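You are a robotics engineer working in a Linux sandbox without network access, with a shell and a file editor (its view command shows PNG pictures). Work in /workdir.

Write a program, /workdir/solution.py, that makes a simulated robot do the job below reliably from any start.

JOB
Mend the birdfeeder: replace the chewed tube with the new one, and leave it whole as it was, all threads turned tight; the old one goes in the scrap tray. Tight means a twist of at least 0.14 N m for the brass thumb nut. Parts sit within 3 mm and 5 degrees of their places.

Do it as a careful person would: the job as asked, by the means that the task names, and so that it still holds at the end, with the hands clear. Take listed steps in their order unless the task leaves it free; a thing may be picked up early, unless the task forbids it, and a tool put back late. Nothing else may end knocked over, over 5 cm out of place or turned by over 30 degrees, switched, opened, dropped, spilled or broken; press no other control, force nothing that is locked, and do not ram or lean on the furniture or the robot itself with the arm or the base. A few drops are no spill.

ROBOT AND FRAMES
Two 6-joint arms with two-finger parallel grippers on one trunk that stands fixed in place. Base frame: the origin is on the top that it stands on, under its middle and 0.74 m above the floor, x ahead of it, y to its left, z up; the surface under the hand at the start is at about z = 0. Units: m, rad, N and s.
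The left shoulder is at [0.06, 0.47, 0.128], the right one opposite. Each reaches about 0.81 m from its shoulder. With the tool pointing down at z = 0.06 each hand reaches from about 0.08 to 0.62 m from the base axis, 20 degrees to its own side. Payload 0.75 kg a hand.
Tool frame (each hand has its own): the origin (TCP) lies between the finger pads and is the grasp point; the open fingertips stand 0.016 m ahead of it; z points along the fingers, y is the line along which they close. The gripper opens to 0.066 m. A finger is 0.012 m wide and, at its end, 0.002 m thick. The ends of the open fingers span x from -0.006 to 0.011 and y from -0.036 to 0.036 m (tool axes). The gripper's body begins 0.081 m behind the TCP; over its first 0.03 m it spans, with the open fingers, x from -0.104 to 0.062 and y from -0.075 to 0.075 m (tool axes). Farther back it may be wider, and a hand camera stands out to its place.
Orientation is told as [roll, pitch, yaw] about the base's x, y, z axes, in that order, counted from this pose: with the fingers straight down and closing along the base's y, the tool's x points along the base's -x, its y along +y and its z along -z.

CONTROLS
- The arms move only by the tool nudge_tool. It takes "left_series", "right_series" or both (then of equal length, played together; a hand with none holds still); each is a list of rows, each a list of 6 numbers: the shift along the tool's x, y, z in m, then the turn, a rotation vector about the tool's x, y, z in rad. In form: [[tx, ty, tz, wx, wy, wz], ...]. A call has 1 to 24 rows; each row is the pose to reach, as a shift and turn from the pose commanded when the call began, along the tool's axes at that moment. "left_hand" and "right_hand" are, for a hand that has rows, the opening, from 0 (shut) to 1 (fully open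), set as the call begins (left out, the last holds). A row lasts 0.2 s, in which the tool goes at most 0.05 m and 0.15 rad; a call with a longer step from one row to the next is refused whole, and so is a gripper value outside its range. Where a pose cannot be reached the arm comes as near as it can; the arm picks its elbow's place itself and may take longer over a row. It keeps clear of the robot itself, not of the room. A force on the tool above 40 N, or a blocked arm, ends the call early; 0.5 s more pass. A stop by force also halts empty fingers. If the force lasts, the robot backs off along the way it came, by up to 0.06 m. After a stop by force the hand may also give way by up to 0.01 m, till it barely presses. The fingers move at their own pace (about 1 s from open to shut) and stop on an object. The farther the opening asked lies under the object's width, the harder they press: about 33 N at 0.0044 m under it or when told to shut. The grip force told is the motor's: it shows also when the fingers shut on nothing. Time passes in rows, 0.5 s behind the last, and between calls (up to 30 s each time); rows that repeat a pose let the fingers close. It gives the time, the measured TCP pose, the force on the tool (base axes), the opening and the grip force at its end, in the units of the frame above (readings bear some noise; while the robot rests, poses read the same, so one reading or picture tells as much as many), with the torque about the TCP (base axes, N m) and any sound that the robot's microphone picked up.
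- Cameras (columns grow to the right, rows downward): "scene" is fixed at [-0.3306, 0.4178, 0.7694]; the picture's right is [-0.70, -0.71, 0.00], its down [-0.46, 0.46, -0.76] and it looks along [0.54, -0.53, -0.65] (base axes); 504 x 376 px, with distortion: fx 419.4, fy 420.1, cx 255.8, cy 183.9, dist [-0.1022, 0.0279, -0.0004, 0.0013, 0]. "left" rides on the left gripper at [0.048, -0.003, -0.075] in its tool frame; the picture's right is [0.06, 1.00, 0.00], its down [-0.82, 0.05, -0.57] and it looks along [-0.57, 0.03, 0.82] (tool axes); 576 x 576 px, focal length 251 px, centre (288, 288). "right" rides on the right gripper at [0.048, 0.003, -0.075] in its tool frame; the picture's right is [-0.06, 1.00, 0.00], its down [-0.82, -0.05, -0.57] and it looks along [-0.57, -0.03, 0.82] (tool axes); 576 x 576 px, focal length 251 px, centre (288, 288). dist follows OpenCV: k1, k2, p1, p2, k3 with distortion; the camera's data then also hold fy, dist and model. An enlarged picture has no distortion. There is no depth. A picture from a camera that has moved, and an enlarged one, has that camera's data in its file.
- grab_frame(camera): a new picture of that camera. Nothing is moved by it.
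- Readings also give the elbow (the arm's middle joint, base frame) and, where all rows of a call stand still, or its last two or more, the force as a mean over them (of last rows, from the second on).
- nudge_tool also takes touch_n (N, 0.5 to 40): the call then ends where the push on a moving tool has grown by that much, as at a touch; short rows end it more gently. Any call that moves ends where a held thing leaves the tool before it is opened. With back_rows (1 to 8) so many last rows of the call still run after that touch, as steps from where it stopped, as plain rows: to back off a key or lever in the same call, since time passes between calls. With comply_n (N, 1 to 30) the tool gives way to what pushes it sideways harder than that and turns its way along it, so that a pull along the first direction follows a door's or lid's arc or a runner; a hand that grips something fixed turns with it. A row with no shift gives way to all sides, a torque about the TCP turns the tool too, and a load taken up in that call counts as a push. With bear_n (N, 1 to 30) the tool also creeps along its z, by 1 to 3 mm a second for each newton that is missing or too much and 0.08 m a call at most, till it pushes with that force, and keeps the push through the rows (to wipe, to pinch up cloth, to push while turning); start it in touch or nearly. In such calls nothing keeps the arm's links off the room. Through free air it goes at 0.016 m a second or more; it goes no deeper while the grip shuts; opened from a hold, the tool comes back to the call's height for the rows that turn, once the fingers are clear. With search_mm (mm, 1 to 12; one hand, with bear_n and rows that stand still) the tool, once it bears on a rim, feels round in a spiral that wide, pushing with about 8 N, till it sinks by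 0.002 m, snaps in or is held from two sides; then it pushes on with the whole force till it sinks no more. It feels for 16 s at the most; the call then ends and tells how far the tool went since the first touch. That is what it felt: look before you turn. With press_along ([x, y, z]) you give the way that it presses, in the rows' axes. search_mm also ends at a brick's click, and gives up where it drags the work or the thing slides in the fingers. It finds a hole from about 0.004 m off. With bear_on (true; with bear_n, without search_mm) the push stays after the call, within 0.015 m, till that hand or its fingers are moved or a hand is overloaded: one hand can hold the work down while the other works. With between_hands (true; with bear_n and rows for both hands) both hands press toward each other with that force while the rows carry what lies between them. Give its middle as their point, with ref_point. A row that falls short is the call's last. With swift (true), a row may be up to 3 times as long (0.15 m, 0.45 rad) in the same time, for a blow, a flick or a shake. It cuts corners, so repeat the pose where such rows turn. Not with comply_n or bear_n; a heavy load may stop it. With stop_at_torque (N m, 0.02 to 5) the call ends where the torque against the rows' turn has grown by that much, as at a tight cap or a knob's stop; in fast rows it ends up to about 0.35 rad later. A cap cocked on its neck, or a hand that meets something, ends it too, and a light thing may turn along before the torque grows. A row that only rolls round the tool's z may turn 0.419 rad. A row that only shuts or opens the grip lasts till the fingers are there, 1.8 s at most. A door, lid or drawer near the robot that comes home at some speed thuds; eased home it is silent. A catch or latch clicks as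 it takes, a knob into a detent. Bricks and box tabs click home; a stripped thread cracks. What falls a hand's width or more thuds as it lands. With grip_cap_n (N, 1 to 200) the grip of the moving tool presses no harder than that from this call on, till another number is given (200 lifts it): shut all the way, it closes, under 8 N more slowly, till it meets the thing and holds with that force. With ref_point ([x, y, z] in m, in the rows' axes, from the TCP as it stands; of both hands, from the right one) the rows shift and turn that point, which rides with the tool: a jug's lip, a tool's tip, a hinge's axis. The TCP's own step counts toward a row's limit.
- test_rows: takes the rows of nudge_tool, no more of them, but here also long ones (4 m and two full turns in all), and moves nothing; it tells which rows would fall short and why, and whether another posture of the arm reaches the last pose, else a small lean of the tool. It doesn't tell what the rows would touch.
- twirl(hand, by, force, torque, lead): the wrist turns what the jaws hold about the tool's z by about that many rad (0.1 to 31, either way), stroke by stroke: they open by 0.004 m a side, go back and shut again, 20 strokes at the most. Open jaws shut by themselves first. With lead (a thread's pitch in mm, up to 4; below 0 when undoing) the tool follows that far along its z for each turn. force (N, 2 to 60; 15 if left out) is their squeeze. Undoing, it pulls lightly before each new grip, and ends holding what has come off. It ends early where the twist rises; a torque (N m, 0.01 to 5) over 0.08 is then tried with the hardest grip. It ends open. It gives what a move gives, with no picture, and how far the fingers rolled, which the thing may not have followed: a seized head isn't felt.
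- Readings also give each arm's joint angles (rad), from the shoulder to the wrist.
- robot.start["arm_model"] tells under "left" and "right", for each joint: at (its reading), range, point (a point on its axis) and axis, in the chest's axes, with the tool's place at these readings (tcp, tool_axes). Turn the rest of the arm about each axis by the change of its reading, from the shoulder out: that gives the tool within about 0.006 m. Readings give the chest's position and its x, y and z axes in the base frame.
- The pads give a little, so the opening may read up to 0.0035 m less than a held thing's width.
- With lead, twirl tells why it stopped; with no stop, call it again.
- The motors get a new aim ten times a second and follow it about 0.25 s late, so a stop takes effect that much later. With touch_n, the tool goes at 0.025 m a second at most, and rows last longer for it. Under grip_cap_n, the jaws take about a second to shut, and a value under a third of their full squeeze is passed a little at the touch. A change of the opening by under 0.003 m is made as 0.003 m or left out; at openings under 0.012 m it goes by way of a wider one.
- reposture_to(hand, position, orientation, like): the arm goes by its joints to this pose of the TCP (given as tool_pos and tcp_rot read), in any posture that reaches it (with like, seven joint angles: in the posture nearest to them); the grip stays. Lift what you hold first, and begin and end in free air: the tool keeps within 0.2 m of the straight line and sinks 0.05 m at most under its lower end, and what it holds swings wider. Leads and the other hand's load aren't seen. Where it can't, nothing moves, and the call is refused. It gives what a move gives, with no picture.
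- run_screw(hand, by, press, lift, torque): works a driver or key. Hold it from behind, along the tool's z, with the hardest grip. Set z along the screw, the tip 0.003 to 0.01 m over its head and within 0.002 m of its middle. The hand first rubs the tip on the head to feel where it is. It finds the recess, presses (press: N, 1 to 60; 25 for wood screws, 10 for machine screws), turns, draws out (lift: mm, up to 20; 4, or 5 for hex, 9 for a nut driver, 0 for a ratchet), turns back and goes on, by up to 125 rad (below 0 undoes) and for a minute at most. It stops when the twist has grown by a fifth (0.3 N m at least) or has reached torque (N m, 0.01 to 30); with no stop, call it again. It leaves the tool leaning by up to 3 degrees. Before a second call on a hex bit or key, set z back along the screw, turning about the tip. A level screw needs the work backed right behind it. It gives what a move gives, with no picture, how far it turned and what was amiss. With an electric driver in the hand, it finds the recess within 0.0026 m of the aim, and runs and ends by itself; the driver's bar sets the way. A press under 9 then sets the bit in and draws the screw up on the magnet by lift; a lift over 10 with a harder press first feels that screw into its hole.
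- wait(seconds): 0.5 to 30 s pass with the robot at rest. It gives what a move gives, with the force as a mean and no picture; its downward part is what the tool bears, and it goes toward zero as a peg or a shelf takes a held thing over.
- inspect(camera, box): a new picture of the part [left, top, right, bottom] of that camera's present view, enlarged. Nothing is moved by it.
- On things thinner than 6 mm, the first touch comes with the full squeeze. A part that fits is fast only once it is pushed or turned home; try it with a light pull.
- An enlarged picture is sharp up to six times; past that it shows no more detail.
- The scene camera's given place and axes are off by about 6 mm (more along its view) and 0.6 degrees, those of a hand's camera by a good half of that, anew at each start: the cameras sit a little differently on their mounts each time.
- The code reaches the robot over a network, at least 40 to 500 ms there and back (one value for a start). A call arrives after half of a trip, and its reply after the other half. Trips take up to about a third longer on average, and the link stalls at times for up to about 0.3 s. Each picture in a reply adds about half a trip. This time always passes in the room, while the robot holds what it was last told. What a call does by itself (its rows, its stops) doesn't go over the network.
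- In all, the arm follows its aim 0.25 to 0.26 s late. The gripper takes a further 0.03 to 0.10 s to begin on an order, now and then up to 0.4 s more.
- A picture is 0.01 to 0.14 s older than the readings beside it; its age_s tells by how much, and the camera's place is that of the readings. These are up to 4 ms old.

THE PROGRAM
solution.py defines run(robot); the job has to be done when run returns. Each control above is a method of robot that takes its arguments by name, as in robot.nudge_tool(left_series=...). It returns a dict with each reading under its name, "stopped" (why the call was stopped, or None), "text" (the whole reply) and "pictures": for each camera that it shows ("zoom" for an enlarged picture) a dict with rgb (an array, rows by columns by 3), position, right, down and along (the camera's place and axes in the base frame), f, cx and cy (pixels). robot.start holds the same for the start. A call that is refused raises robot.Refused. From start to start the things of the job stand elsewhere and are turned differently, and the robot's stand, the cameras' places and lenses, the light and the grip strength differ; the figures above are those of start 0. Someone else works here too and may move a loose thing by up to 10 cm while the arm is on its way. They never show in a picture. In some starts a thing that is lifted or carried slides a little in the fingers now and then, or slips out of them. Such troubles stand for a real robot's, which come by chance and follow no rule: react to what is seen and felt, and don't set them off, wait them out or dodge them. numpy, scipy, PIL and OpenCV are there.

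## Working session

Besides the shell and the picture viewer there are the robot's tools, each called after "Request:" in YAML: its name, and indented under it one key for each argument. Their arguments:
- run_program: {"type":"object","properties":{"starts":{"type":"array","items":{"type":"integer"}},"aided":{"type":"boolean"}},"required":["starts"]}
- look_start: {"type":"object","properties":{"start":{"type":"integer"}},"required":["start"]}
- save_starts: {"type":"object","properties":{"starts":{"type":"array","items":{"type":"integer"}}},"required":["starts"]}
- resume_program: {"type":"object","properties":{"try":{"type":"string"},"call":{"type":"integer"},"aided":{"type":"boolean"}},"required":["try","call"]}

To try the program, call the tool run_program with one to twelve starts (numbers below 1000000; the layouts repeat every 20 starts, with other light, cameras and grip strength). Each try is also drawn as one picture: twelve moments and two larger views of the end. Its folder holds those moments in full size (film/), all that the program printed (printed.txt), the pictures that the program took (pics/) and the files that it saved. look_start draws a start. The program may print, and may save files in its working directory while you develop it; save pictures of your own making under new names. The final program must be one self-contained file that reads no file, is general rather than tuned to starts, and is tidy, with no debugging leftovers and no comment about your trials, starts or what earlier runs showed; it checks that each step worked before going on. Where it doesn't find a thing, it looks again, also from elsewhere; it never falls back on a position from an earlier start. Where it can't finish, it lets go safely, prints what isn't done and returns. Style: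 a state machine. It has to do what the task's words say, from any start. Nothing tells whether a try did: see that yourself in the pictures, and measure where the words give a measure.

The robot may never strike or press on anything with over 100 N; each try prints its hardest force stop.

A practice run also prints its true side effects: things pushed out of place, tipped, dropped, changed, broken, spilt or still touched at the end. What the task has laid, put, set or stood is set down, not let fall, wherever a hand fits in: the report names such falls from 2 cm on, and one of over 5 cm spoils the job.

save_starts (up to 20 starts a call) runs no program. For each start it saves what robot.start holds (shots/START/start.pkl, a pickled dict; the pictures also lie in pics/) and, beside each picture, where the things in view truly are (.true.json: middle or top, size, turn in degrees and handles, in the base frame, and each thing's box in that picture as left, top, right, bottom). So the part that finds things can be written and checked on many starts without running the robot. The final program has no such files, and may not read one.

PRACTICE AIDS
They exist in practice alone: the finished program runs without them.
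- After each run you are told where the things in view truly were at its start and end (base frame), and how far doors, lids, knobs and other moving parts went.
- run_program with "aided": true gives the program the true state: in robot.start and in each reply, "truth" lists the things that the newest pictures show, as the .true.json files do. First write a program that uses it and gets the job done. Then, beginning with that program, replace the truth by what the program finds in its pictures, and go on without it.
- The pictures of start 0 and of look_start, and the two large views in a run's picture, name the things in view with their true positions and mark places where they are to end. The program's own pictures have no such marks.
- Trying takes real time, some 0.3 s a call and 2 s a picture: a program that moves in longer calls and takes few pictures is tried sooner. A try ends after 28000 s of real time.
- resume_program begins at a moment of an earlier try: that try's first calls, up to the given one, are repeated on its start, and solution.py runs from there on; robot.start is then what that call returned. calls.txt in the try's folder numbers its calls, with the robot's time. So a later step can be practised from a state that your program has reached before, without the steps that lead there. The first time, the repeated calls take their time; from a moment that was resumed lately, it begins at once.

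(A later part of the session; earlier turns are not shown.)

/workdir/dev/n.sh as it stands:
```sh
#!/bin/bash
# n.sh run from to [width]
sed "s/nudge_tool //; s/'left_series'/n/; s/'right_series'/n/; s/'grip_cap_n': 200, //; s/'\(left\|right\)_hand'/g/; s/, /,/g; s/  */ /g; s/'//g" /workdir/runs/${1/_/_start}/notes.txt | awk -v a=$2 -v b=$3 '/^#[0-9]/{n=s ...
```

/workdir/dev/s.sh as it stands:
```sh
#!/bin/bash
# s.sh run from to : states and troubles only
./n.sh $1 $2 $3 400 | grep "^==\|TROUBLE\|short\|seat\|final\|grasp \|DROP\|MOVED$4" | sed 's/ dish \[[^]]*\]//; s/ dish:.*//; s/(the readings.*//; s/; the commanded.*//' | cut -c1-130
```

```bash
cd /workdir/dev; ./s.sh 022_103 0 420 "\|perches" | grep -A1 "perches\| new\| old" | grep -v "^--\|short\|grasp \|nut\|roof" | head -50
```

```text
 perches [49. 27. 18. 15. 14. 17. 20. 26. 25. 22. 17. 16. 21. 20. 20. 20. 19. 21. 21. 18. 16. 14. 17. 14. 7. 9. 13. 18. 22. 28.]
 perches [ 2. 2. 3. 2. 1. 2. 3. 5. 9. 12. 13. 9. 4. 2. 2. 2. 2. 2. 2. 2. 3. 4. 2. 3. 2. 3. 2. 2. 2. 3.]
== CHOOSE None >None c50 t141 
== REACH old >tray c192 t369 est [148.2 30.5 65.8] y-89 t0.0 old:[149,30,66] y-90.0 t0
== GRASP old >tray c199 t382 est [149.7 29.7 65.8] y-90 t0.2 old:[149,30,66] y-90.0 t0
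== LIFT old >tray c204 t390 est [150. 29.6 65.8] y-90 t0.2 old:[149,30,66] y-90.0 t0
== CARRY old >tray c207 t395 est [151.4 30.5 248.6] y-90 t0.2 old:[150,31,249] y-90.0 t0
DROP tray 0.56 old:[150,-120,60] y-116.0 t0
TROUBLE left the tool
== RECOVER old >tray c212 t405 est [ 152.2 -161.6 252.6] y-115 t0.3 old:[150,-120,60] y-116.0 t0
== SEARCH old >tray c215 t410 est [ 152.3 -158.8 60. ] y0 t0.0 old:[150,-120,60] y-116.0 t0
 perches [ 3. 5. 4. 7. 9. 10. 11. 11. 9. 6. 4. 3. 3. 2. 3. 2. 4. 4. 5. 4. 3. 6. 9. 7. 8. 5. 10. 7. 4. 4.]
== CHOOSE old >tray c304 t789 est [ 151.7 -121.5 60.2] y-48 t0.0 old:[150,-120,60] y-116.0 t0
== REACH old >tray c304 t789 est [ 151.7 -121.5 60.2] y-48 t0.0 old:[150,-120,60] y-116.0 t0
== GRASP old >tray c309 t799 est [ 151.6 -121.3 59.7] y-53 t0.0 old:[150,-120,60] y-116.0 t0
== LIFT old >tray c314 t809 est [ 151.7 -121.3 59.9] y-51 t0.0 old:[151,-120,61] y-116.0 t1
== CARRY old >tray c316 t814 est [ 153.2 -122.8 246. ] y-55 t0.6 old:[151,-121,246] y-116.0 t1
== LOWER old >tray c319 t817 est [ 152. -242.7 248. ] y-60 t0.1 old:[149,-241,248] y-121.0 t0
== RELEASE old >tray c322 t822 est [ 153.4 -239.4 63.8] y-60 t0.4 old:[151,-239,64] y-122.0 t0
== CHOOSE old >tray c326 t826 est [ 153.9 -240.5 63.9] y-58 t0.0 old:[151,-239,64] y-122.0 t0
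== REACH new >dish c326 t826 est [253.9 224.2 60. ] y-34 t0.1 new:[258,231,60] y129.0 t0
== GRASP new >dish c330 t833 est [259.9 230.6 60. ] y-31 t0.2 new:[258,231,60] y129.0 t0
== LIFT new >dish c334 t841 est [259.7 230.9 60. ] y-31 t0.1 new:[258,232,60] y129.0 t0
== CARRY new >dish c336 t845 est [259.2 231.5 247.9] y-32 t0.5 new:[257,232,248] y129.0 t0
== SEAT new >dish c340 t853 est [150.8 29.5 245.8] y-90 t0.1 new:[149,30,246] y72.0 t0
 seat 0.290 0.175 0.043 new:[149,31,66] y73.0 t0
== RELEASE new >dish c350 t866 est [150.1 30.5 66.1] y-91 t0.0 new:[149,31,66] y73.0 t0
== CHOOSE new >dish c355 t871 est [150.2 30.5 66. ] y-98 t0.1 new:[149,31,66] y73.0 t0
```

```bash
cd /workdir/dev; ls; wc -l src/*; cat mk.sh final.sh; cat ed.py
```

```text
_res.py
ba1.py
cal1.pkl
col.py
col2.py
col3.py
core.py
db1.py
db2.pkl
db2.py
db3.py
dbg.py
e0.py
e1.py
e10.py
e11.py
e2.py
e3.py
e4.py
e5.py
e6.py
e7.py
e8.py
e9.py
ed.py
em1.py
f1.py
final.sh
fing.py
fing2.py
g1.py
g2.py
g3.py
k.sh
kin0.py
lib0.py
m.py
mk.sh
mont.py
n.sh
o1.py
o2.py
p1.py
p2.py
p3.py
plot.py
prof.py
res.py
rp.py
s.sh
s1.py
s2.py
s3.py
s4.py
s5.py
sl.py
smoke.py
src
src_v1
t1.py
t2.py
t3.py
t4.py
t5.py
t6.py
t7.py
t8.py
vis0.py
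z1.py
  122 src/10_geometry.py
  204 src/20_shapes.py
   78 src/30_picture.py
  305 src/40_world.py
   31 src/45_table.py
  240 src/50_robot.py
  139 src/55_scout.py
  119 src/57_plan.py
  496 src/59_job.py
 1734 total
#!/bin/bash
cat /workdir/dev/src/[1-5]*.py /workdir/dev/dbg.py /workdir/dev/$1 > /workdir/solution.py; python3 -m py_compile /workdir/solution.py && rm -rf /workdir/__pycache__
#!/bin/bash
# the tidy, self-contained program
cat /workdir/dev/src/[0-5]*.py | grep -v 'DEBUG\.' > /workdir/solution.py
python3 -m py_compile /workdir/solution.py && rm -rf /workdir/__pycache__; wc -l /workdir/solution.py
def sub(f,a,b,n=1):
    import glob
    f=glob.glob(f'/workdir/dev/src/{f}*')[0] if f[0].isdigit() else f
    s=open(f).read(); assert a in s,(f,a); open(f,'w').write(s.replace(a,b,n))
```

```bash
cd /workdir/dev; cat src/59_job.py
```

```text
# ---------------------------------------------------------------- the job

State = enum.Enum("State", "SURVEY CALIBRATE CHOOSE REACH GRASP UNSCREW LIFT CARRY LOWER SEAT RELEASE SCREW_ON "
                           "TIGHTEN INSPECT RECOVER SEARCH GIVE_UP WITHDRAW END")

THREAD_LENGTH = 0.004
MOST_TROUBLES = 14
MOST_ERRANDS = 30


class Job:
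    """The state machine. Each state is a method that checks its own work and gives the next state.

    The work is a series of errands, in each of which one arm brings one part to the table, the tray or the dish.
    The arm on the tray's side, the scrapper, takes the chewed tube. The other one, the fitter, does the rest.
    """

    def __init__(self, robot):
        self.rig = Rig(robot)
        self.world, self.scout = self.rig.world, Scout(self.rig)
        self.overviews, self.planner, self.fitter, self.scrapper = [], None, None, None
        self.arm = self.thing = self.target = self.attitude = self.hold = self.goal = None
        self.placed, self.skipped, self.tight, self.perch_yaw = set(), set(), False, None
        self.lost, self.troubles, self.errands = None, 0, 0

    def run(self, state=State.SURVEY):
        while state is not State.END:
            DEBUG.state(self, state)
            try:
                state = getattr(self, state.name.lower())()
            except Exception as trouble:
                print(f"{state.name}: {trouble}")
                DEBUG.trouble(trouble)
                state = self.after_trouble(state, trouble)
        undone = [f"the {NAMES[thing]} is not in its place" for thing in PLACES if thing not in self.placed]
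        undone += ["the thumb nut is not tight"] * (not self.tight)
        print("Not done: " + "; ".join(undone) if undone else "The feeder is mended.")

    def after_trouble(self, state, trouble):
        self.troubles += 1
        if isinstance(trouble, Missing):
            self.lost = trouble.thing
        elif state in (State.REACH, State.GRASP, State.LOWER):
            self.planner.mishaps.append(self.arm.pose)
        if state in (State.GIVE_UP, State.WITHDRAW):
            return State(state.value + 1)
        if state is State.SEARCH or self.troubles > MOST_TROUBLES:
            return State.GIVE_UP
        return State.SURVEY if state in (State.SURVEY, State.CALIBRATE) else State.RECOVER

    # -- where things are

    def feeder(self):
        return ["dish"] + self.world.held_by("dish")

    def seat_error(self, thing):
        """How far a part is off the rod's axis, and how far above its seat."""
        place = (inv(self.world.pose("dish")) @ self.world.pose(thing))[:3, 3]
        return norm(place[:2]), place[2] - PARTS[thing].seat

    def scrapped(self):
        """Whether both ends of the chewed tube are within the tray's walls."""
        ends = apply(inv(self.world.pose("tray")) @ self.world.pose("old"), np.outer((0, SIZES["old"][1]), UP))
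        return abs(ends[:, :2]).max() < 0.085

    def astray(self, thing):
        """Whether a part has fallen over, or has come so near the feeder that the work would shut it in."""
        return self.world.holder[thing] is None and (lying(self.world.pose(thing)) or self.seat_error(thing)[0] < 0.14)

    def watch(self):
        """Look at the errand's part, at the feeder with both hands. Either may have shifted since the last look."""
        world, thing = self.world, self.thing
        at_feeder = self.seat_error(thing)[0] < 0.03
        others = [other for other in self.feeder() if other != thing and at_feeder]
        hands = [self.arm.hand, self.idle.hand][:1 + at_feeder]
        if world.holder[thing] in HANDS or lean(world.pose(thing)) > 4 * DEG:
            shift = spread(1, 1, 1.5, thing in TUBES)
        elif world.holder[thing] == "dish":
            shift = spread(0.2, 0.4, 0.2, 2 * (thing in TUBES))
        else:
            shift = spread(2, 0, 0, 2 * (thing in TUBES))
        for slack in (1, 4):
            world.loosen("dish", spread(2 * at_feeder, 0))
            world.loosen(thing, slack * shift)
            seen = {name for hand in hands for name in self.scout.look(hand, [thing] + others)}
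            if thing in seen and (len(seen) > 1 or not at_feeder):
                return
            world.doubt(0.1)
        raise Missing("dish" if thing in seen or (at_feeder and not seen) else thing)

    # -- what to do next

    def open_errands(self):
        """What may be done next, the most pressing first: (part, where to)."""
        world, order = self.world, list(PLACES)
        due = next((thing for thing in order if thing not in self.placed | self.skipped), None)
        if due is None:
            return [("nut", "dish")] * (not self.tight)
        later = order[order.index(due) + 1:]
        above = [thing for thing in later if world.holder[thing] == "dish"]
        if above and "dish" in (world.holder[due], PLACES[due]):
            return [(above[-1], None)]
        if due == "old":
            return [("old", "tray")]
        rescues = [(thing, None) for thing in later if self.astray(thing)]
        return rescues + [(due, None if lying(world.pose(due)) else "dish")]

    def end_attitudes(self):
        """The ways to put the errand's part down, the best first.

        The nut rights itself from a small lean. What cannot be stood up is laid down in a better place.
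        """
        thing, pose = self.thing, self.world.pose(self.thing)
        if not lying(pose):
            return [np.eye(4)]
        laid = tipped(thing, 90 * DEG) @ upright((0, 0), yaw=rolled_by(pose))
        return {"old": [], "new": [np.eye(4)], "nut": [np.eye(4), tipped(thing, 15 * DEG)]}[thing] + [laid]

    def goals(self):
        """The poses at which the errand's part may end."""
        yaws = np.arange(0, 360, 15) * DEG
        if self.target is None:
            place = self.planner.parking(self.arm, self.thing)
            if lying(self.attitude):
                yaws = [self.arm.facing(place) - np.pi / 2]
        else:
            height = PARTS[self.thing].seat if self.target == "dish" else 0.004
            place = apply(self.world.pose(self.target), UP * height)
            if self.thing == "new":
                yaws = [self.perch_yaw, self.perch_yaw + np.pi]
        return [upright(place, place[2], yaw) @ self.attitude for yaw in yaws]

    def hand_goal(self, height):
        """The hand's pose that holds the part so far above its goal."""
        grasp = inv(self.world.pose(self.thing)) @ self.arm.pose
        return raised(self.world.pose(self.target) @ self.goal @ grasp, height)

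    # -- moves that the states share

    @property
    def idle(self):
        return self.fitter if self.arm is self.scrapper else self.scrapper

    def stand_by(self, arm, distance=0.22, height=0.19, tilt=0.5):
        """Bring a hand to where it sees the feeder from its own side."""
        dish = self.world.pose("dish")[:3, 3]
        place = dish + distance * unit((arm.chain.shoulder - dish) * (1, 1, 0)) + UP * height
        arm.visit(arm.over(place, tilt=tilt), CRUISE)

    def mid_roll(self):
        """The fitter's roll over the feeder about which half turns keep the hand off the trunk."""
        dish = self.world.pose("dish")[:3, 3]
        return np.clip(wrapped(self.fitter.facing(dish) - heading(dish)), -1.1, 1.1)

    def close_fingers(self):
        width = self.arm.grip(0)
        if abs(width - PARTS[self.thing].width) > (0.0022 if self.thing == "nut" else 0.004):
            raise Trouble(f"the fingers closed to {width / MM:.1f} mm instead of on the {NAMES[self.thing]}")

    def holding(self):
        """Whether the errand's part was picked up and is still between the fingers."""
        return self.world.holder.get(self.thing) in HANDS and self.arm.grip(0) > 0.002

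    def press(self, depth):
        self.arm.move(raised(self.arm.pose, -depth), step=0.004, bear=True)

    def grip_nut(self, way):
        """Take the nut on the rod afresh, with room in the wrist for half a turn that way."""
        arm, part, roll = self.arm, PARTS["nut"], self.mid_roll() - way * np.pi / 2
        arm.grip(part.opening)
        arm.roll(roll - arm.rolled)
        self.watch()
        arm.settle(arm.over(apply(self.world.pose("nut"), UP * (part.height + part.pinch[2])), roll), 0.0013)
        self.close_fingers()

    def let_go(self, holder):
        """Open the fingers and rise. The part counts as resting on that holder from now on."""
        self.arm.ease()
        self.arm.grip(PARTS[self.thing].opening)
        pose = self.world.pose(self.thing)
        if not lying(pose):
            pose = upright(pose[:2, 3], pose[2, 3] if holder else 0, heading(pose[:, 0]))
        self.world.put(self.thing, pose, spread(1.5, 1, holder == "dish", 3 * (self.thing in TUBES)), holder)
        self.arm.move(raised(self.arm.pose, 0.05), step=0.012)

    def put_aside(self):
        """Set the held part down on the bare table by feel, however it hangs in the fingers."""
        arm, here = self.arm, self.arm.pose[:3, 3]
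        place = self.planner.parking(arm, self.thing) + UP * (SIZES[self.thing][1] + 0.025)
        arm.travel(frame(place, turn(UP * (arm.facing(place) - arm.facing(here))) @ arm.pose[:3, :3]),
                   aloft(self.thing, arm.pose)[2, 3])
        arm.feel_down()
        self.let_go(None)

    # -- the states

    def survey(self):
        """Find the feeder and the tray, and take the pictures from which the table is mapped."""
        world, scout = self.world, self.scout
        world.forget()
        world.put("dish", np.eye(4), spread(0, 0))
        for thing, deviations in (("old", spread(1, 0.2)), ("roof", spread(0.5, 0.3, 0.1)),
                                  ("nut", spread(0.3, 0.3, 0.1))):
            world.put(thing, frame(UP * PARTS[thing].seat), deviations, "dish")
        scout.go_to(LOOKOUTS[1])
        for hand, arm in self.rig.arms.items():
            world.see(self.rig.picture(hand, arm.pose[:3, 3], 0.05), [hand])
        self.overviews = [self.rig.picture(camera) for camera in CAMERAS]
        scout.find("dish")
        for camera in CAMERAS:
            self.overviews.append(self.rig.picture(camera))
            scout.align(self.overviews[-1], "dish")
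        scout.find("tray")
        self.scrapper, self.fitter = sorted(
            self.rig.arms.values(), key=lambda arm: norm(arm.chain.shoulder - world.pose("tray")[:3, 3]))
        world.doubt(0.25)
        return State.CALIBRATE

    def calibrate(self):
        """See the feeder from several poses of both hands, which tells where the hands truly are."""
        world, scout, seen = self.world, self.scout, []
        for arm in (self.scrapper, self.fitter):
            for view in ((0.12, 0.25, 0.0), (0.22, 0.19, 0.5)):
                self.stand_by(arm, *view)
                seen += scout.look(arm.hand, self.feeder())
        world.find_perches([scout.close_up(hand, "old", world.pose("old")) for hand in HANDS], "old")
        for swing in (1.4, 0, -1.4):
            goal = self.fitter.over(apply(world.pose("dish"), UP * CRUISE), self.mid_roll() - swing)
            self.fitter.travel(goal, CRUISE)
            seen += scout.look(self.fitter.hand, ["roof", "nut", "dish"])
        if seen.count("nut") < 5:
            raise Trouble("the feeder does not show where it should")
        scout.find("new")
        self.planner = Planner(world, Table(world, self.overviews))
        return State.CHOOSE

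    def choose(self):
        """Choose the next errand, and the arm and the grasp for it."""
        errands = self.open_errands()
        self.errands += 1
        if not errands:
            return State.INSPECT
        if self.errands > MOST_ERRANDS:
            return State.GIVE_UP
        for errand in errands:
            self.thing, self.target = errand
            if self.thing == "nut" and self.world.holder["nut"] == "dish":
                self.arm, self.attitude = self.fitter, np.eye(4)
                return State.REACH
            arms = (self.scrapper, self.fitter) if self.thing == "old" else (self.fitter, self.scrapper)
            for way in itertools.product(arms, self.end_attitudes()):
                self.arm, self.attitude = way
                self.hold = self.planner.grasp(self.arm, self.thing, self.goals())
                if self.hold is not None:
                    return State.REACH
        print(f"There is no way to carry the {NAMES[self.thing]}.")
        return State.GIVE_UP

    def reach(self):
        """Bring the open hand over the part and see that it is still there. The idle hand watches or makes room."""
        world, arm, thing = self.world, self.arm, self.thing
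        if world.holder[thing] == "dish":
            self.stand_by(self.idle)
        elif norm((self.idle.pose - world.pose(thing))[:2, 3]) < 0.35:
            self.scout.go_to(LOOKOUTS[1], [self.idle])
        if thing == "nut" and world.holder["nut"] == "dish":
            way = 1 if self.target == "dish" and "nut" in self.placed else -1
            arm.travel(arm.over(apply(world.pose("nut"), UP * 0.06), self.mid_roll() - way * np.pi / 2), CRUISE)
            return State.SCREW_ON if way > 0 else State.UNSCREW
        arm.travel(raised(world.pose(thing) @ self.hold, 0.09), CRUISE, gap=WIDE_OPEN)
        self.watch()
        arm.move(raised(world.pose(thing) @ self.hold, 0.04), gap=PARTS[thing].opening)
        self.watch()
        return State.GRASP

    def grasp(self):
        """Bring the fingers round the part and see that they close to its width."""
        world, arm, thing = self.world, self.arm, self.thing
        arm.settle(raised(world.pose(thing) @ self.hold, 0.036), 0.002)
        arm.move(world.pose(thing) @ self.hold, step=0.006)
        self.watch()
        arm.settle(world.pose(thing) @ self.hold, 0.0025 if thing in TUBES else 0.0012)
        if thing == "old" and self.perch_yaw is None:
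            self.perch_yaw = heading(world.pose("old")[:, 0])
        self.close_fingers()
        return State.LIFT

    def unscrew(self):
        """Undo the nut by half turns, bearing on it so that the feeder stays put, till it has stopped rising."""
        self.tight, spare = False, 3
        for _ in range(24):
            self.grip_nut(-1)
            risen = self.seat_error("nut")[1]
            DEBUG.note("   risen", risen * 1e3, DEBUG.true("nut"), DEBUG.true("dish"))
            slow = 0.5 * (risen < 0.0007)
            self.press(0.009 if slow else 0.003)
            if slow:
                self.arm.roll(-slow, 0.1)
            self.arm.roll(slow - np.pi)
            self.arm.ease()
            spare -= risen > THREAD_LENGTH - 0.0008
            if not spare:
                return State.LIFT
        raise Trouble("the thumb nut does not come undone")

    def lift(self):
        """Draw the part straight up and see that it came, and that the rest of the feeder did not."""
        world, arm, thing, start = self.world, self.arm, self.thing, self.arm.pose
        self.placed.discard(thing)
        world.put(thing, world.pose(thing), spread(1.5, 1, 2, 2 * (thing in TUBES)), arm.hand)
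        arm.move(aloft(thing, start), step=0.012)
        try:
            self.watch()
        except Missing as missing:
            if missing.thing == "dish":
                arm.move(start, step=0.006)
                self.let_go("dish")
            raise
        return State.CARRY

    def carry(self):
        """Bring the part over its goal, and see that both are as they should be."""
        world, arm, thing = self.world, self.arm, self.thing
        roll = self.mid_roll() - np.pi / 2 if (thing, self.target) == ("nut", "dish") else 0
        goal = self.planner.placing(arm, thing, inv(world.pose(thing)) @ arm.pose, self.goals(), roll)[1]
        if goal is None:
            self.lost = thing
            raise Trouble(f"the {NAMES[thing]} has slid too far in the fingers")
        self.goal = inv(world.pose(self.target)) @ goal
        if self.target == "dish":
            self.stand_by(self.idle)
        over = aloft(thing, self.hand_goal(0))
        arm.travel(over, over[2, 3])
        self.watch()
        if self.target == "tray":
            world.loosen("tray", spread(3, 0, 0, 2))
            if not any(self.scout.look(camera, ["tray"], least=0.35) for camera in (arm.hand, "scene")):
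                raise Missing("tray")
        return State.SEAT if self.target == "dish" else State.LOWER

    def lower(self):
        """Set the part on the table or into the tray, and feel that it got there."""
        self.arm.move(self.hand_goal(0.02))
        self.watch()
        self.arm.move(self.hand_goal(-0.004), step=0.004, bear=True)
        short = (self.arm.pose - self.hand_goal(0))[2, 3]
        DEBUG.note("   short", short * 1e3)
        if short > 0.008:
            raise Trouble(f"something is in the way of the {NAMES[self.thing]}")
        return State.RELEASE

    def seat(self):
        """Line the part up with the rod, slide it down and see that it went all the way."""
        world, arm, thing, part = self.world, self.arm, self.thing, PARTS[self.thing]
        hover = part.entry - part.seat + 0.004
        if thing == "new":
            arm.move(self.hand_goal(hover + 0.015), step=0.02)
            self.watch()
        for _ in range(3):
            if not arm.settle(self.hand_goal(hover), part.tolerance, (inv(arm.pose) @ world.pose(thing))[:3, 3]):
                break
            self.watch()
        rest = THREAD_LENGTH * (thing == "nut")
        arm.move(self.hand_goal(rest - 0.003), step=0.002 if thing == "nut" else 0.004, bear=True)
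        self.watch()
        aside, above = self.seat_error(thing)
        DEBUG.note("   seat", aside * 1e3, above * 1e3, lean(world.pose(thing)) / DEG, DEBUG.true(thing))
        if aside > 0.0028 or above > rest + (0.001 if thing == "nut" else 0.002):
            raise Trouble(f"the {NAMES[thing]} did not go into its place")
        if thing == "nut":
            # A third of a turn, where the wrist allows it, starts the nut on its thread before it is let go.
            nut, grasp = raised(world.pose("nut"), -0.003), inv(world.pose("nut")) @ arm.pose
            sweep = [nut @ inv(spin) @ grasp for spin in YAWS[:9]]
            arm.move(*itertools.takewhile(arm.reaches, sweep), bear=True)
        return State.RELEASE

    def release(self):
        """Let go, rise and see that the part stays."""
        self.let_go(self.target)
        self.watch()
        if self.target:
            self.placed.add(self.thing)
        return State.CHOOSE

    def screw_on(self):
        """Run the nut down by half turns till it meets the roof. If it will not, it has to be set on anew."""
        for stroke in range(16):
            self.grip_nut(1)
            above = self.seat_error("nut")[1]
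            DEBUG.note("   above", above * 1e3, DEBUG.true("nut"), DEBUG.true("dish"))
            if stroke > 4 and above > THREAD_LENGTH - 0.001:
                break
            near = above < 0.0012
            self.press(0.007 if near else 0.003)
            met = self.arm.roll(np.pi, 0.135 if near else 0.3, stop_at_torque=0.08)
            self.arm.ease()
            if met and near:
                return State.TIGHTEN
        self.placed.discard("nut")
        raise Trouble("the thumb nut does not run down its thread")

    def tighten(self):
        """Turn the nut on in small steps till two readings in a row are well above the 0.14 N m asked for.

        The feeder may turn along before the first mark is reached, so each new grip asks for a little less.
        """
        for enough in np.linspace(0.25, 0.19, 5):
            self.grip_nut(1)
            self.press(0.0055)
            twists = [0.0]
            while len(twists) <= 6 and not self.tight:
                self.arm.roll(0.06)
                twists.append(self.rig.readings[f"{self.arm.hand}_ft_torque"][2])
                self.tight = min(twists[-2:]) > enough
            DEBUG.say("   twists", twists[1:])
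            self.arm.ease()
            if self.tight:
                self.let_go("dish")
                return State.INSPECT
        raise Trouble("the thumb nut does not get tight")

    def inspect(self):
        """See that the chewed tube is in the tray and, from both sides, that the feeder is whole."""
        world, scout = self.world, self.scout
        for arm in self.rig.arms.values():
            self.stand_by(arm)
        world.loosen("dish", spread(2, 0))
        for thing in world.held_by("dish"):
            world.loosen(thing, spread(0.5, 0.5, 0.5))
        seen = {thing for hand in HANDS for thing in scout.look(hand, self.feeder(), least=0.35)}
        DEBUG.note("   final", seen, *(np.array(self.seat_error(t)) * 1e3 for t in ("new", "roof", "nut")))
        for thing in ("new", "roof", "nut"):
            aside, above = self.seat_error(thing)
            if thing not in seen:
                raise Missing(thing if seen else "dish")
            if aside > 0.004 or above > 0.003:
                self.placed.discard(thing)
                raise Trouble(f"the {NAMES[thing]} does not sit right")
        if "old" in self.placed:
            scout.go_to(LOOKOUTS[0], [self.scrapper])
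            world.loosen("old", spread(3, 0))
            if not (any(scout.look(camera, ["old"], least=0.35) for camera in (self.scrapper.hand, "scene"))
                    and self.scrapped()):
                raise Missing("old")
        return State.WITHDRAW

    def recover(self):
        """Back off from a step that went wrong. A search needs empty hands."""
        arm = self.arm
        if self.holding():
            arm.move(aloft(self.thing, arm.pose), step=0.012)
            if not self.lost:
                return State.CARRY
            self.put_aside()
        elif self.world.holder[self.thing] in HANDS:
            self.lost = self.thing
            self.world.put(self.thing, upright(arm.pose[:2, 3]), spread(0, 0))
        arm.grip(max(arm.gap + 0.01, PARTS[self.thing].opening))
        arm.move(raised(arm.pose, max(CRUISE - arm.pose[2, 3], 0)), step=0.015)
        return State.SEARCH if self.lost else State.CHOOSE

    def search(self):
        """Find what was lost. The rest of the job can go on without a chewed tube that is off the feeder."""
        world, thing, self.lost = self.world, self.lost, None
        self.placed.discard(thing)
        try:
            self.scout.find(thing)
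        except Trouble:
            if thing != "old" or world.holder["old"] == "dish":
                raise
            self.skipped.add("old")
            return State.CHOOSE
        if thing in PARTS and self.seat_error(thing)[0] < 0.026 and not lying(world.pose(thing)):
            world.put(thing, world.pose(thing), spread(2, 2, 2, 5 * (thing in TUBES)), "dish")
        elif thing == "old" and self.scrapped():
            self.placed.add("old")
        return State.CHOOSE

    def give_up(self):
        """Leave nothing in the hands."""
        if self.holding():
            self.put_aside()
        for arm in self.rig.arms.values():
            arm.grip(WIDE_OPEN)
        return State.WITHDRAW

    def withdraw(self):
        self.scout.go_to(LOOKOUTS[1], [arm for arm in self.rig.arms.values() if not self.world.held_by(arm.hand)])
        return State.END


def run(robot):
    DEBUG.begin(robot)
    Job(robot).run()
```

```bash
cd /workdir/dev; cat src/10_geometry.py src/20_shapes.py src/30_picture.py
```

```text
import collections
import copy
import enum
import itertools

import cv2
import numpy as np
from numpy.linalg import inv, norm
from scipy.spatial import KDTree
from scipy.spatial.transform import Rotation

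MM = 0.001
DEG = np.pi / 180
UP = np.array([0.0, 0.0, 1.0])
WIDE_OPEN = 0.066


# ---------------------------------------------------------------- geometry

def frame(position=(0, 0, 0), axes=np.eye(3)):
    pose = np.eye(4)
    pose[:3, :3], pose[:3, 3] = axes, position
    return pose


def turn(vector):
    return cv2.Rodrigues(np.asarray(vector, float))[0]


def twist(six):
    return frame(six[:3], turn(six[3:]))


def untwist(pose):
    return np.r_[pose[:3, 3], Rotation.from_matrix(pose[:3, :3]).as_rotvec()]


def apply(pose, points):
    return np.asarray(points, float) @ pose[:3, :3].T + pose[:3, 3]


def unit(vectors):
    return vectors / (norm(vectors, axis=-1, keepdims=True) + 1e-12)


def squared_up(axes):
    u, _, vt = np.linalg.svd(axes)
    return u @ vt


def raised(pose, height):
    return frame(UP * height) @ pose


def wrapped(angle, period=2 * np.pi):
    return (angle + period / 2) % period - period / 2


def heading(vector):
    return np.arctan2(vector[1], vector[0])


def lean(pose):
    """The angle between a frame's z and the vertical."""
    return np.arccos(np.clip(pose[2, 2], -1, 1))


def upright(xy, z=0.0, yaw=0.0):
    return frame((xy[0], xy[1], z), turn(UP * yaw))


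def hand_axes(yaw, pitch=0.0, roll=0.0):
    return Rotation.from_euler("xyz", (roll, pitch, yaw)).as_matrix() @ np.diag([-1.0, 1.0, -1.0])


def between(a, b, share):
    spin = untwist(b @ inv(a))[3:]
    return frame(a[:3, 3] + share * (b[:3, 3] - a[:3, 3]), turn(share * spin) @ a[:3, :3])


def grid(pitch, half):
    """Level shifts on a square grid."""
    steps = np.arange(-int(half / pitch), int(half / pitch) + 1) * pitch
    return np.stack(np.meshgrid(steps, steps, [0.0], indexing="ij"), -1).reshape(-1, 3)


YAWS = [upright((0, 0), yaw=yaw * DEG) for yaw in range(0, 360, 15)]


class Chain:
    """The kinematics of one arm."""

    def __init__(self, model, chest):
        self.live = [i for i, (low, high) in enumerate(model["range"]) if high > low]
        self.limits = np.array(model["range"])[self.live]
        self.rest = np.array(model["at"])[self.live]
        self.points = np.array(model["point"])[self.live] + chest
        self.axes = unit(np.array(model["axis"])[self.live])
        self.tool = frame(np.add(model["tcp"], chest), squared_up(np.transpose(model["tool_axes"])))
        self.shoulder = self.points[1]

    def forward(self, joints):
        """The tool's pose, and each joint's point and axis."""
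        pose, points, axes = np.eye(4), [], []
        for point, axis, angle in zip(self.points, self.axes, joints - self.rest):
            points.append(apply(pose, point))
            axes.append(pose[:3, :3] @ axis)
            spin = turn(axis * angle)
            pose = pose @ frame(point - spin @ point, spin)
        return pose @ self.tool, np.array(points), np.array(axes)

    def inverse(self, goal, joints):
        """The joint angles near the given ones that come closest to the goal."""
        for _ in range(40):
            pose, points, axes = self.forward(joints)
            miss = np.r_[goal[:3, 3] - pose[:3, 3], untwist(goal @ inv(pose))[3:]]
            if norm(miss) < 1e-6:
                break
            rates = np.c_[np.cross(axes, pose[:3, 3] - points), axes]
            step = np.linalg.solve(rates @ rates.T + 1e-5 * np.eye(6), rates @ miss)
            joints = np.clip(joints + step / max(1, abs(step).max() / 0.4), *self.limits.T)
        return joints


# ---------------------------------------------------------------- the things

NAMES = {"dish": "feeder", "roof": "roof", "nut": "thumb nut", "old": "chewed tube", "new": "new tube",
         "tray": "scrap tray"}
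TUBES = ("old", "new")

# Where each part has to end, in the order in which they get there.
PLACES = {"old": "tray", "new": "dish", "roof": "dish", "nut": "dish"}

Part = collections.namedtuple("Part", "seat entry width opening pinch height tolerance")

# For each part: the height of its seat in the dish, the height at which it meets what guides it there,
# its width and the fingers' opening, the point of the tool that goes to that height on its axis,
# and how exactly it has to be met.
PARTS = {
    "nut": Part(0.165, 0.171, 0.024, 0.040, (0, 0, 0.011), 0.0115, 0.0008),
    "roof": Part(0.119, 0.171, 0.028, 0.048, (0.0025, 0, 0.01), 0.04, 0.0012),
    "old": Part(0.006, 0.018, 0.054, WIDE_OPEN, (0.0025, 0, 0.002), 0.103, 0.002),
    "new": Part(0.006, 0.018, 0.054, WIDE_OPEN, (0.0025, 0, 0.002), 0.103, 0.0012),
}


# ---------------------------------------------------------------- what the things look like
#
# An edge is a function of the eye's place in the thing's frame. It gives points, tangents and
# outward directions. It is listed with the picture channel in which it shows, and with +1 where
# that channel is higher inside than outside. Sizes here are in millimetres.

# The parts of a ring, by the cosine between its outward direction and the way to the eye.
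ALL, NEAR, FAR, FACING = (-1, 1), (0, 1), (-0.85, 0), (0.15, 1)


def ring(radius, z, part=ALL, count=48):
    angles = np.arange(count) * 2 * np.pi / count
    out = np.c_[np.cos(angles), np.sin(angles), np.zeros(count)]
    points, tangents = (out * radius + UP * z) * MM, np.cross(UP, out)

    def edge(eye):
        cos = (unit(eye - points) * out).sum(1)
        keep = (cos >= part[0]) & (cos <= part[1])
        return points[keep], tangents[keep], (out - np.sign(cos)[:, None] * UP)[keep]
    return edge


def rim(radius, z, way, count=48):
    """The outline of a cylinder's upper (way 1) or lower (way -1) end."""
    far, near = ring(radius, z, (-1, 0), count), ring(radius, z, NEAR, count)

    def edge(eye):
        points, tangents, outward = (far if way * (eye[2] - z * MM) > 0 else near)(eye)
        return points, tangents, outward * (1, 1, 0) + way * UP
    return edge


def flanks(radius, start, end, count=8):
    """The two outlines of a cylinder."""
    middles = np.linspace(start, end, count) * MM
    along = unit(middles[-1] - middles[0])

    def edge(eye):
        toward = eye - middles[0] - along * ((eye - middles[0]) @ along)
        cos = radius * MM / (norm(toward) + 1e-9)
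        if cos > 0.9:
            return (np.zeros((0, 3)),) * 3
        across = np.cross(along, unit(toward)) * np.sqrt(1 - cos ** 2)
        out = np.repeat([cos * unit(toward) + across, cos * unit(toward) - across], count, 0)
        return np.tile(middles, (2, 1)) + radius * MM * out, np.tile(along, (2 * count, 1)), out
    return edge


def sides(radius, low, high, count=8):
    return flanks(radius, (0, 0, low), (0, 0, high), count)


def line(start, end, outward, count=10):
    points = np.linspace(start, end, count) * MM
    along = unit(points[-1] - points[0])
    return lambda eye: (points, np.tile(along, (count, 1)), np.tile(outward, (count, 1)).astype(float))


def wall(distance, length, outward):
    """The outline of one of the tray's walls: its foot from outside, its top from inside."""
    middle, half = np.multiply(outward, distance), np.cross(UP, outward) * length / 2
    foot, top = (line(middle - half + UP * z, middle + half + UP * z, outward, 16) for z in (0, 40))
    return lambda eye: (foot if eye @ outward > distance * MM else top)(eye)


def port(radius, x, count=16):
    """A circle of the feeding port in a tube's side."""
    angles = np.arange(count) * 2 * np.pi / count
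    out, middle = np.c_[np.zeros(count), np.cos(angles), np.sin(angles)], np.array([x, 0, 72]) * MM

    def edge(eye):
        shown = out[:count * (unit(eye - middle)[0] * np.sign(x) > 0.45)]
        return middle + shown * radius * MM, np.cross((1, 0, 0), shown), shown
    return edge


def tube(band_channel, sign):
    return [(ring(28, 120), "light", 1), (ring(25, 120), "light", -1), (sides(28, 26, 108), "any", 1),
            (ring(28, 112, FACING), band_channel, sign), (ring(28, 22, FACING, 32), band_channel, -sign),
            (ring(28, 14, FACING, 32), band_channel, sign)]


PERCHES = [edge for end in (1, -1) for edge in ((flanks(2.9, (end * 32, 0, 46.5), (end * 59, 0, 46.5), 7), "any", 1),
                                                (port(8.4, end * 31.5), "light", -1))]
EDGES = {
    "dish": [(ring(78, 22, FAR, 72), "green", 1), (ring(78, 22, NEAR, 72), "any", 1),
             (ring(74, 22, FAR, 72), "light", -1), (ring(34, 18, NEAR), "light", 1),
             (sides(3, 60, 160, 12), "any", 1), (sides(3, 166, 168.6, 4), "any", 1)],
    "roof": [(ring(65, 7, NEAR, 72), "orange", 1), (ring(65, 9, FAR, 72), "orange", 1),
             (ring(15, 30, NEAR, 32), "any", 1), (ring(15, 46, NEAR, 32), "any", 1),
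             (sides(15, 33, 44, 5), "any", 1)],
    "nut": [(ring(12.8, 16.5, FAR), "brass", 1), (ring(12.8, 16.5, NEAR), "light", 1),
            (ring(12.8, 0, NEAR), "brass", 1), (sides(13, 3, 14, 5), "brass", 1)],
    "old": tube("light", -1),
    "new": tube("green", 1),
    "tray": [(wall(*sizes, way), "blue", 1) for sizes, ways in (((90, 140), ((1, 0, 0), (-1, 0, 0))),
                                                                ((85, 150), ((0, 1, 0), (0, -1, 0))))
             for way in ways],
}

# The edges of the parts that may come to lie on their side, when they do.
LYING_EDGES = {
    "nut": [(rim(12.6, 16.5, 1), "brass", 1), (rim(12.6, 0, -1), "brass", 1), (sides(13, 2, 14.5, 12), "brass", 1)],
    **{thing: EDGES[thing] + [(rim(28, 0, -1), "any", 1), (sides(28, 3, 100), "any", 1)] for thing in TUBES},
}

# The solids that hide what lies behind them: (low, high, radius below, radius above).
SOLIDS = {
    "dish": [],
    "roof": [(7, 9, 65, 65), (9, 30, 65, 15), (30, 46, 15, 15)],
    "nut": [(0, 16, 12.8, 12.8), (16, 19, 12, 4), (19, 38, 6, 6)],
    "old": [(0, 120, 28, 28)],
    "new": [(0, 120, 28, 28)],
    "tray": [],
}

# Each thing's radius and height, and the pitch of the grid on which it is searched for, in metres.
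SIZES = {"dish": (0.078, 0.171), "roof": (0.065, 0.046), "nut": (0.013, 0.038),
         "old": (0.061, 0.12), "new": (0.061, 0.12), "tray": (0.12, 0.04)}
SEARCH_PITCH = {"dish": 0.005, "roof": 0.005, "nut": 0.003, "old": 0.003, "new": 0.003, "tray": 0.01}

# Each part's colour: the bounds of log(red / green) and of log(green / blue), and the heights on its axis that show it.
COLOURS = {
    "roof": ((0.4, 0.2), (2.0, 2.0), (9, 20, 30)),
    "nut": ((0.1, 0.65), (0.7, 3.0), (3, 7, 10, 14, 23, 31, 35)),
    "old": ((-0.05, 0.42), (0.48, 1.15), (30, 40, 50, 90, 100)),
    "new": ((-0.15, -0.1), (0.22, 0.28), (30, 40, 50, 90, 100)),
}

# How many times rougher than the turned parts an outline is.
ROUGHNESS = {"tray": 15}

# One fingertip in the tool's frame, counted from its pad: the inner and the outer front corner,
# the back corner, and the ways along which the front and the back outline leave them.
TIP_FRONT, TIP_OUTER, TIP_BACK = np.array([[8.1, 0, 16], [8.1, 1.8, 16], [-1.5, -0.2, 16]])
FRONT_WAY, BACK_WAY = np.array([[0.2055, 0.425, -1], [-0.367, 0.101, -1]])


def middle_of(thing, pose):
    return apply(pose, UP * SIZES[thing][1] / 2)


def tipped(thing, angle):
    """The pose of a part that rests over the origin, tipped by that angle about its x."""
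    radius = SOLIDS[thing][0][2] * MM
    return frame(np.sin(angle) * np.array([0, SIZES[thing][1] / 2, radius]), turn((angle, 0, 0)))


def lying(pose):
    return bool(lean(pose) > 45 * DEG)


def finger_edges(gap):
    edges = []
    for side in (1, -1):
        def place(point):
            return (point + (0, gap / MM / 2, 0)) * (1, side, 1)
        tip = TIP_BACK - TIP_FRONT
        edges += [line(place(TIP_OUTER + FRONT_WAY), place(TIP_OUTER + 14 * FRONT_WAY), (1, 0, 0)),
                  line(place(TIP_FRONT + 0.15 * tip), place(TIP_FRONT + 0.85 * tip), (0, -side, 0), 6),
                  line(place(TIP_BACK + 2 * BACK_WAY), place(TIP_BACK + 25 * BACK_WAY), (0, -side, 0))]
    return [(edge, "light", -1) for edge in edges]


def hidden(points, eye, solids, margin):
    """Which points lie behind the solids, grown by the margin, as seen from the eye."""
    out = np.zeros(len(points), bool)
    ray = eye - points
    climb = np.where(abs(ray[:, 2]) < 1e-9, 1e-9, ray[:, 2])
    for low, high, below, above in np.reshape(solids, (-1, 4)) * MM:
        ends = (np.array([[low], [high]]) + min(margin, MM) / 2 * np.array([[-1], [1]]) - points[:, 2]) / climb
        first, last = np.maximum(ends.min(0), 0), np.minimum(ends.max(0), 1)
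        slope = (above - below) / (high - low)
        r0, r1 = below + margin + slope * (points[:, 2] - low), slope * climb
        a = (ray[:, :2] ** 2).sum(1) - r1 ** 2
        b = (points[:, :2] * ray[:, :2]).sum(1) - r0 * r1
        c = (points[:, :2] ** 2).sum(1) - r0 ** 2
        for t in (first, last, np.clip(-b / (a + 1e-15), first, last)):
            out |= (last > first) & (a * t * t + 2 * b * t + c < 0)
    return out


# ---------------------------------------------------------------- pictures

class Picture:
    """A picture, its colour channels and the readings that go with it."""

    def __init__(self, camera, data, joints, gap):
        self.camera, self.joints, self.gap = camera, joints, gap
        self.f, self.centre = data["f"], np.array([data["cx"], data["cy"]]) - 0.5
        self.told = self.pose_in(data)
        rgb = np.asarray(data["rgb"], np.float32)
        if data.get("dist") is not None and np.any(data["dist"]):
            lens = np.array([[self.f, 0, self.centre[0]], [0, data["fy"], self.centre[1]], [0, 0, 1]])
            plain = np.array([[self.f, 0, self.centre[0]], [0, self.f, self.centre[1]], [0, 0, 1]])
            rgb = cv2.undistort(rgb, lens, np.asarray(data["dist"], float), None, plain)
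        self.size = np.array(rgb.shape[1::-1])
        self.rgb = cv2.GaussianBlur(rgb, (0, 0), 0.9)
        logs = np.log(self.rgb + 6)
        red, green, blue = np.moveaxis(logs, 2, 0)
        self.channels = {
            "orange": np.clip((red - green - 0.2) / 0.4, 0, 1),
            "green": np.clip((green - red + 0.05) / 0.4, 0, 1),
            "brass": np.clip((green - blue - 0.45) / 0.7, 0, 1),
            "blue": blue - red,
            "light": 1.5 * np.log(self.rgb.mean(2) + 6),
            "any": 0.7 * logs,
            "hue": np.dstack([red - green, green - blue]),
        }

    @staticmethod
    def pose_in(data):
        return frame(data["position"], squared_up(np.c_[data["right"], data["down"], data["along"]]))

    def pixels(self, points):
        return self.centre + self.f * points[..., :2] / np.maximum(points[..., 2:], 1e-3)

    def shows(self, pixels, border=3):
        return ((pixels > border) & (pixels < self.size - 1 - border)).all(-1)

    @staticmethod
    def sample(image, pixels):
        return cv2.remap(image, pixels.astype(np.float32), None, cv2.INTER_LINEAR,
                         borderMode=cv2.BORDER_REPLICATE)

    def coloured(self, low, high):
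        """1 on and just round the pixels whose hue lies within the bounds, 0 elsewhere."""
        width = 2 * int(self.f / 220) + 1
        return cv2.dilate(cv2.inRange(self.channels["hue"], low, high), np.ones((width, width))) / np.float32(255)

    def contrast(self, pixels, normals, channel, sign, reach):
        """How clearly the channel steps down across each pixel, from 0 to 1."""
        image = self.channels[channel]
        drop = sign * (self.sample(image, pixels - reach * normals) - self.sample(image, pixels + reach * normals))
        clearness = np.clip(0.5 * norm(drop, axis=2), 0, 0.12) if channel == "any" else np.clip(drop, -0.1, 0.2)
        return clearness / 0.2 * self.shows(pixels)

    def steps(self, pixels, normals, channel, sign, reach, keep=4):
        """The places along each normal where the channel steps down, and how clear each step is."""
        offsets = np.arange(-reach - 1, reach + 1.1, 0.5)
        track = pixels[:, None] + offsets[None, :, None] * normals[:, None]
        beside = (normals[:, ::-1] * (1, -1))[:, None]

        def slope(image):
            profile = sum(self.sample(image, track + k * beside) for k in (-2, -1, 0, 1, 2)) / 5
            return profile[:, :-4] - profile[:, 4:]
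        drop, change, offsets = sign * slope(self.channels[channel]), norm(slope(self.rgb), axis=2), offsets[2:-2]
        if channel == "any":
            drop = norm(drop, axis=2)
        peaks = drop[:, 1:-1] * ((drop[:, 1:-1] > drop[:, :-2]) & (drop[:, 1:-1] >= drop[:, 2:]))
        best = np.argsort(-peaks, 1)[:, :keep]
        rows = np.arange(len(pixels))[:, None]
        clearness = np.clip((peaks[rows, best] - 0.04) / 0.2, 0, 1)
        around = np.clip(best[..., None] + 1 + np.arange(-3, 4), 1, len(offsets) - 2)
        at = np.take_along_axis(around, change[rows[..., None], around].argmax(2)[..., None], 2)[..., 0]
        before, top, after = change[rows, at - 1], change[rows, at], change[rows, at + 1]
        shift = np.clip(0.5 * (before - after) / np.minimum(before - 2 * top + after, -1e-6), -1, 1)
        return offsets[at] + 0.5 * shift, clearness
```

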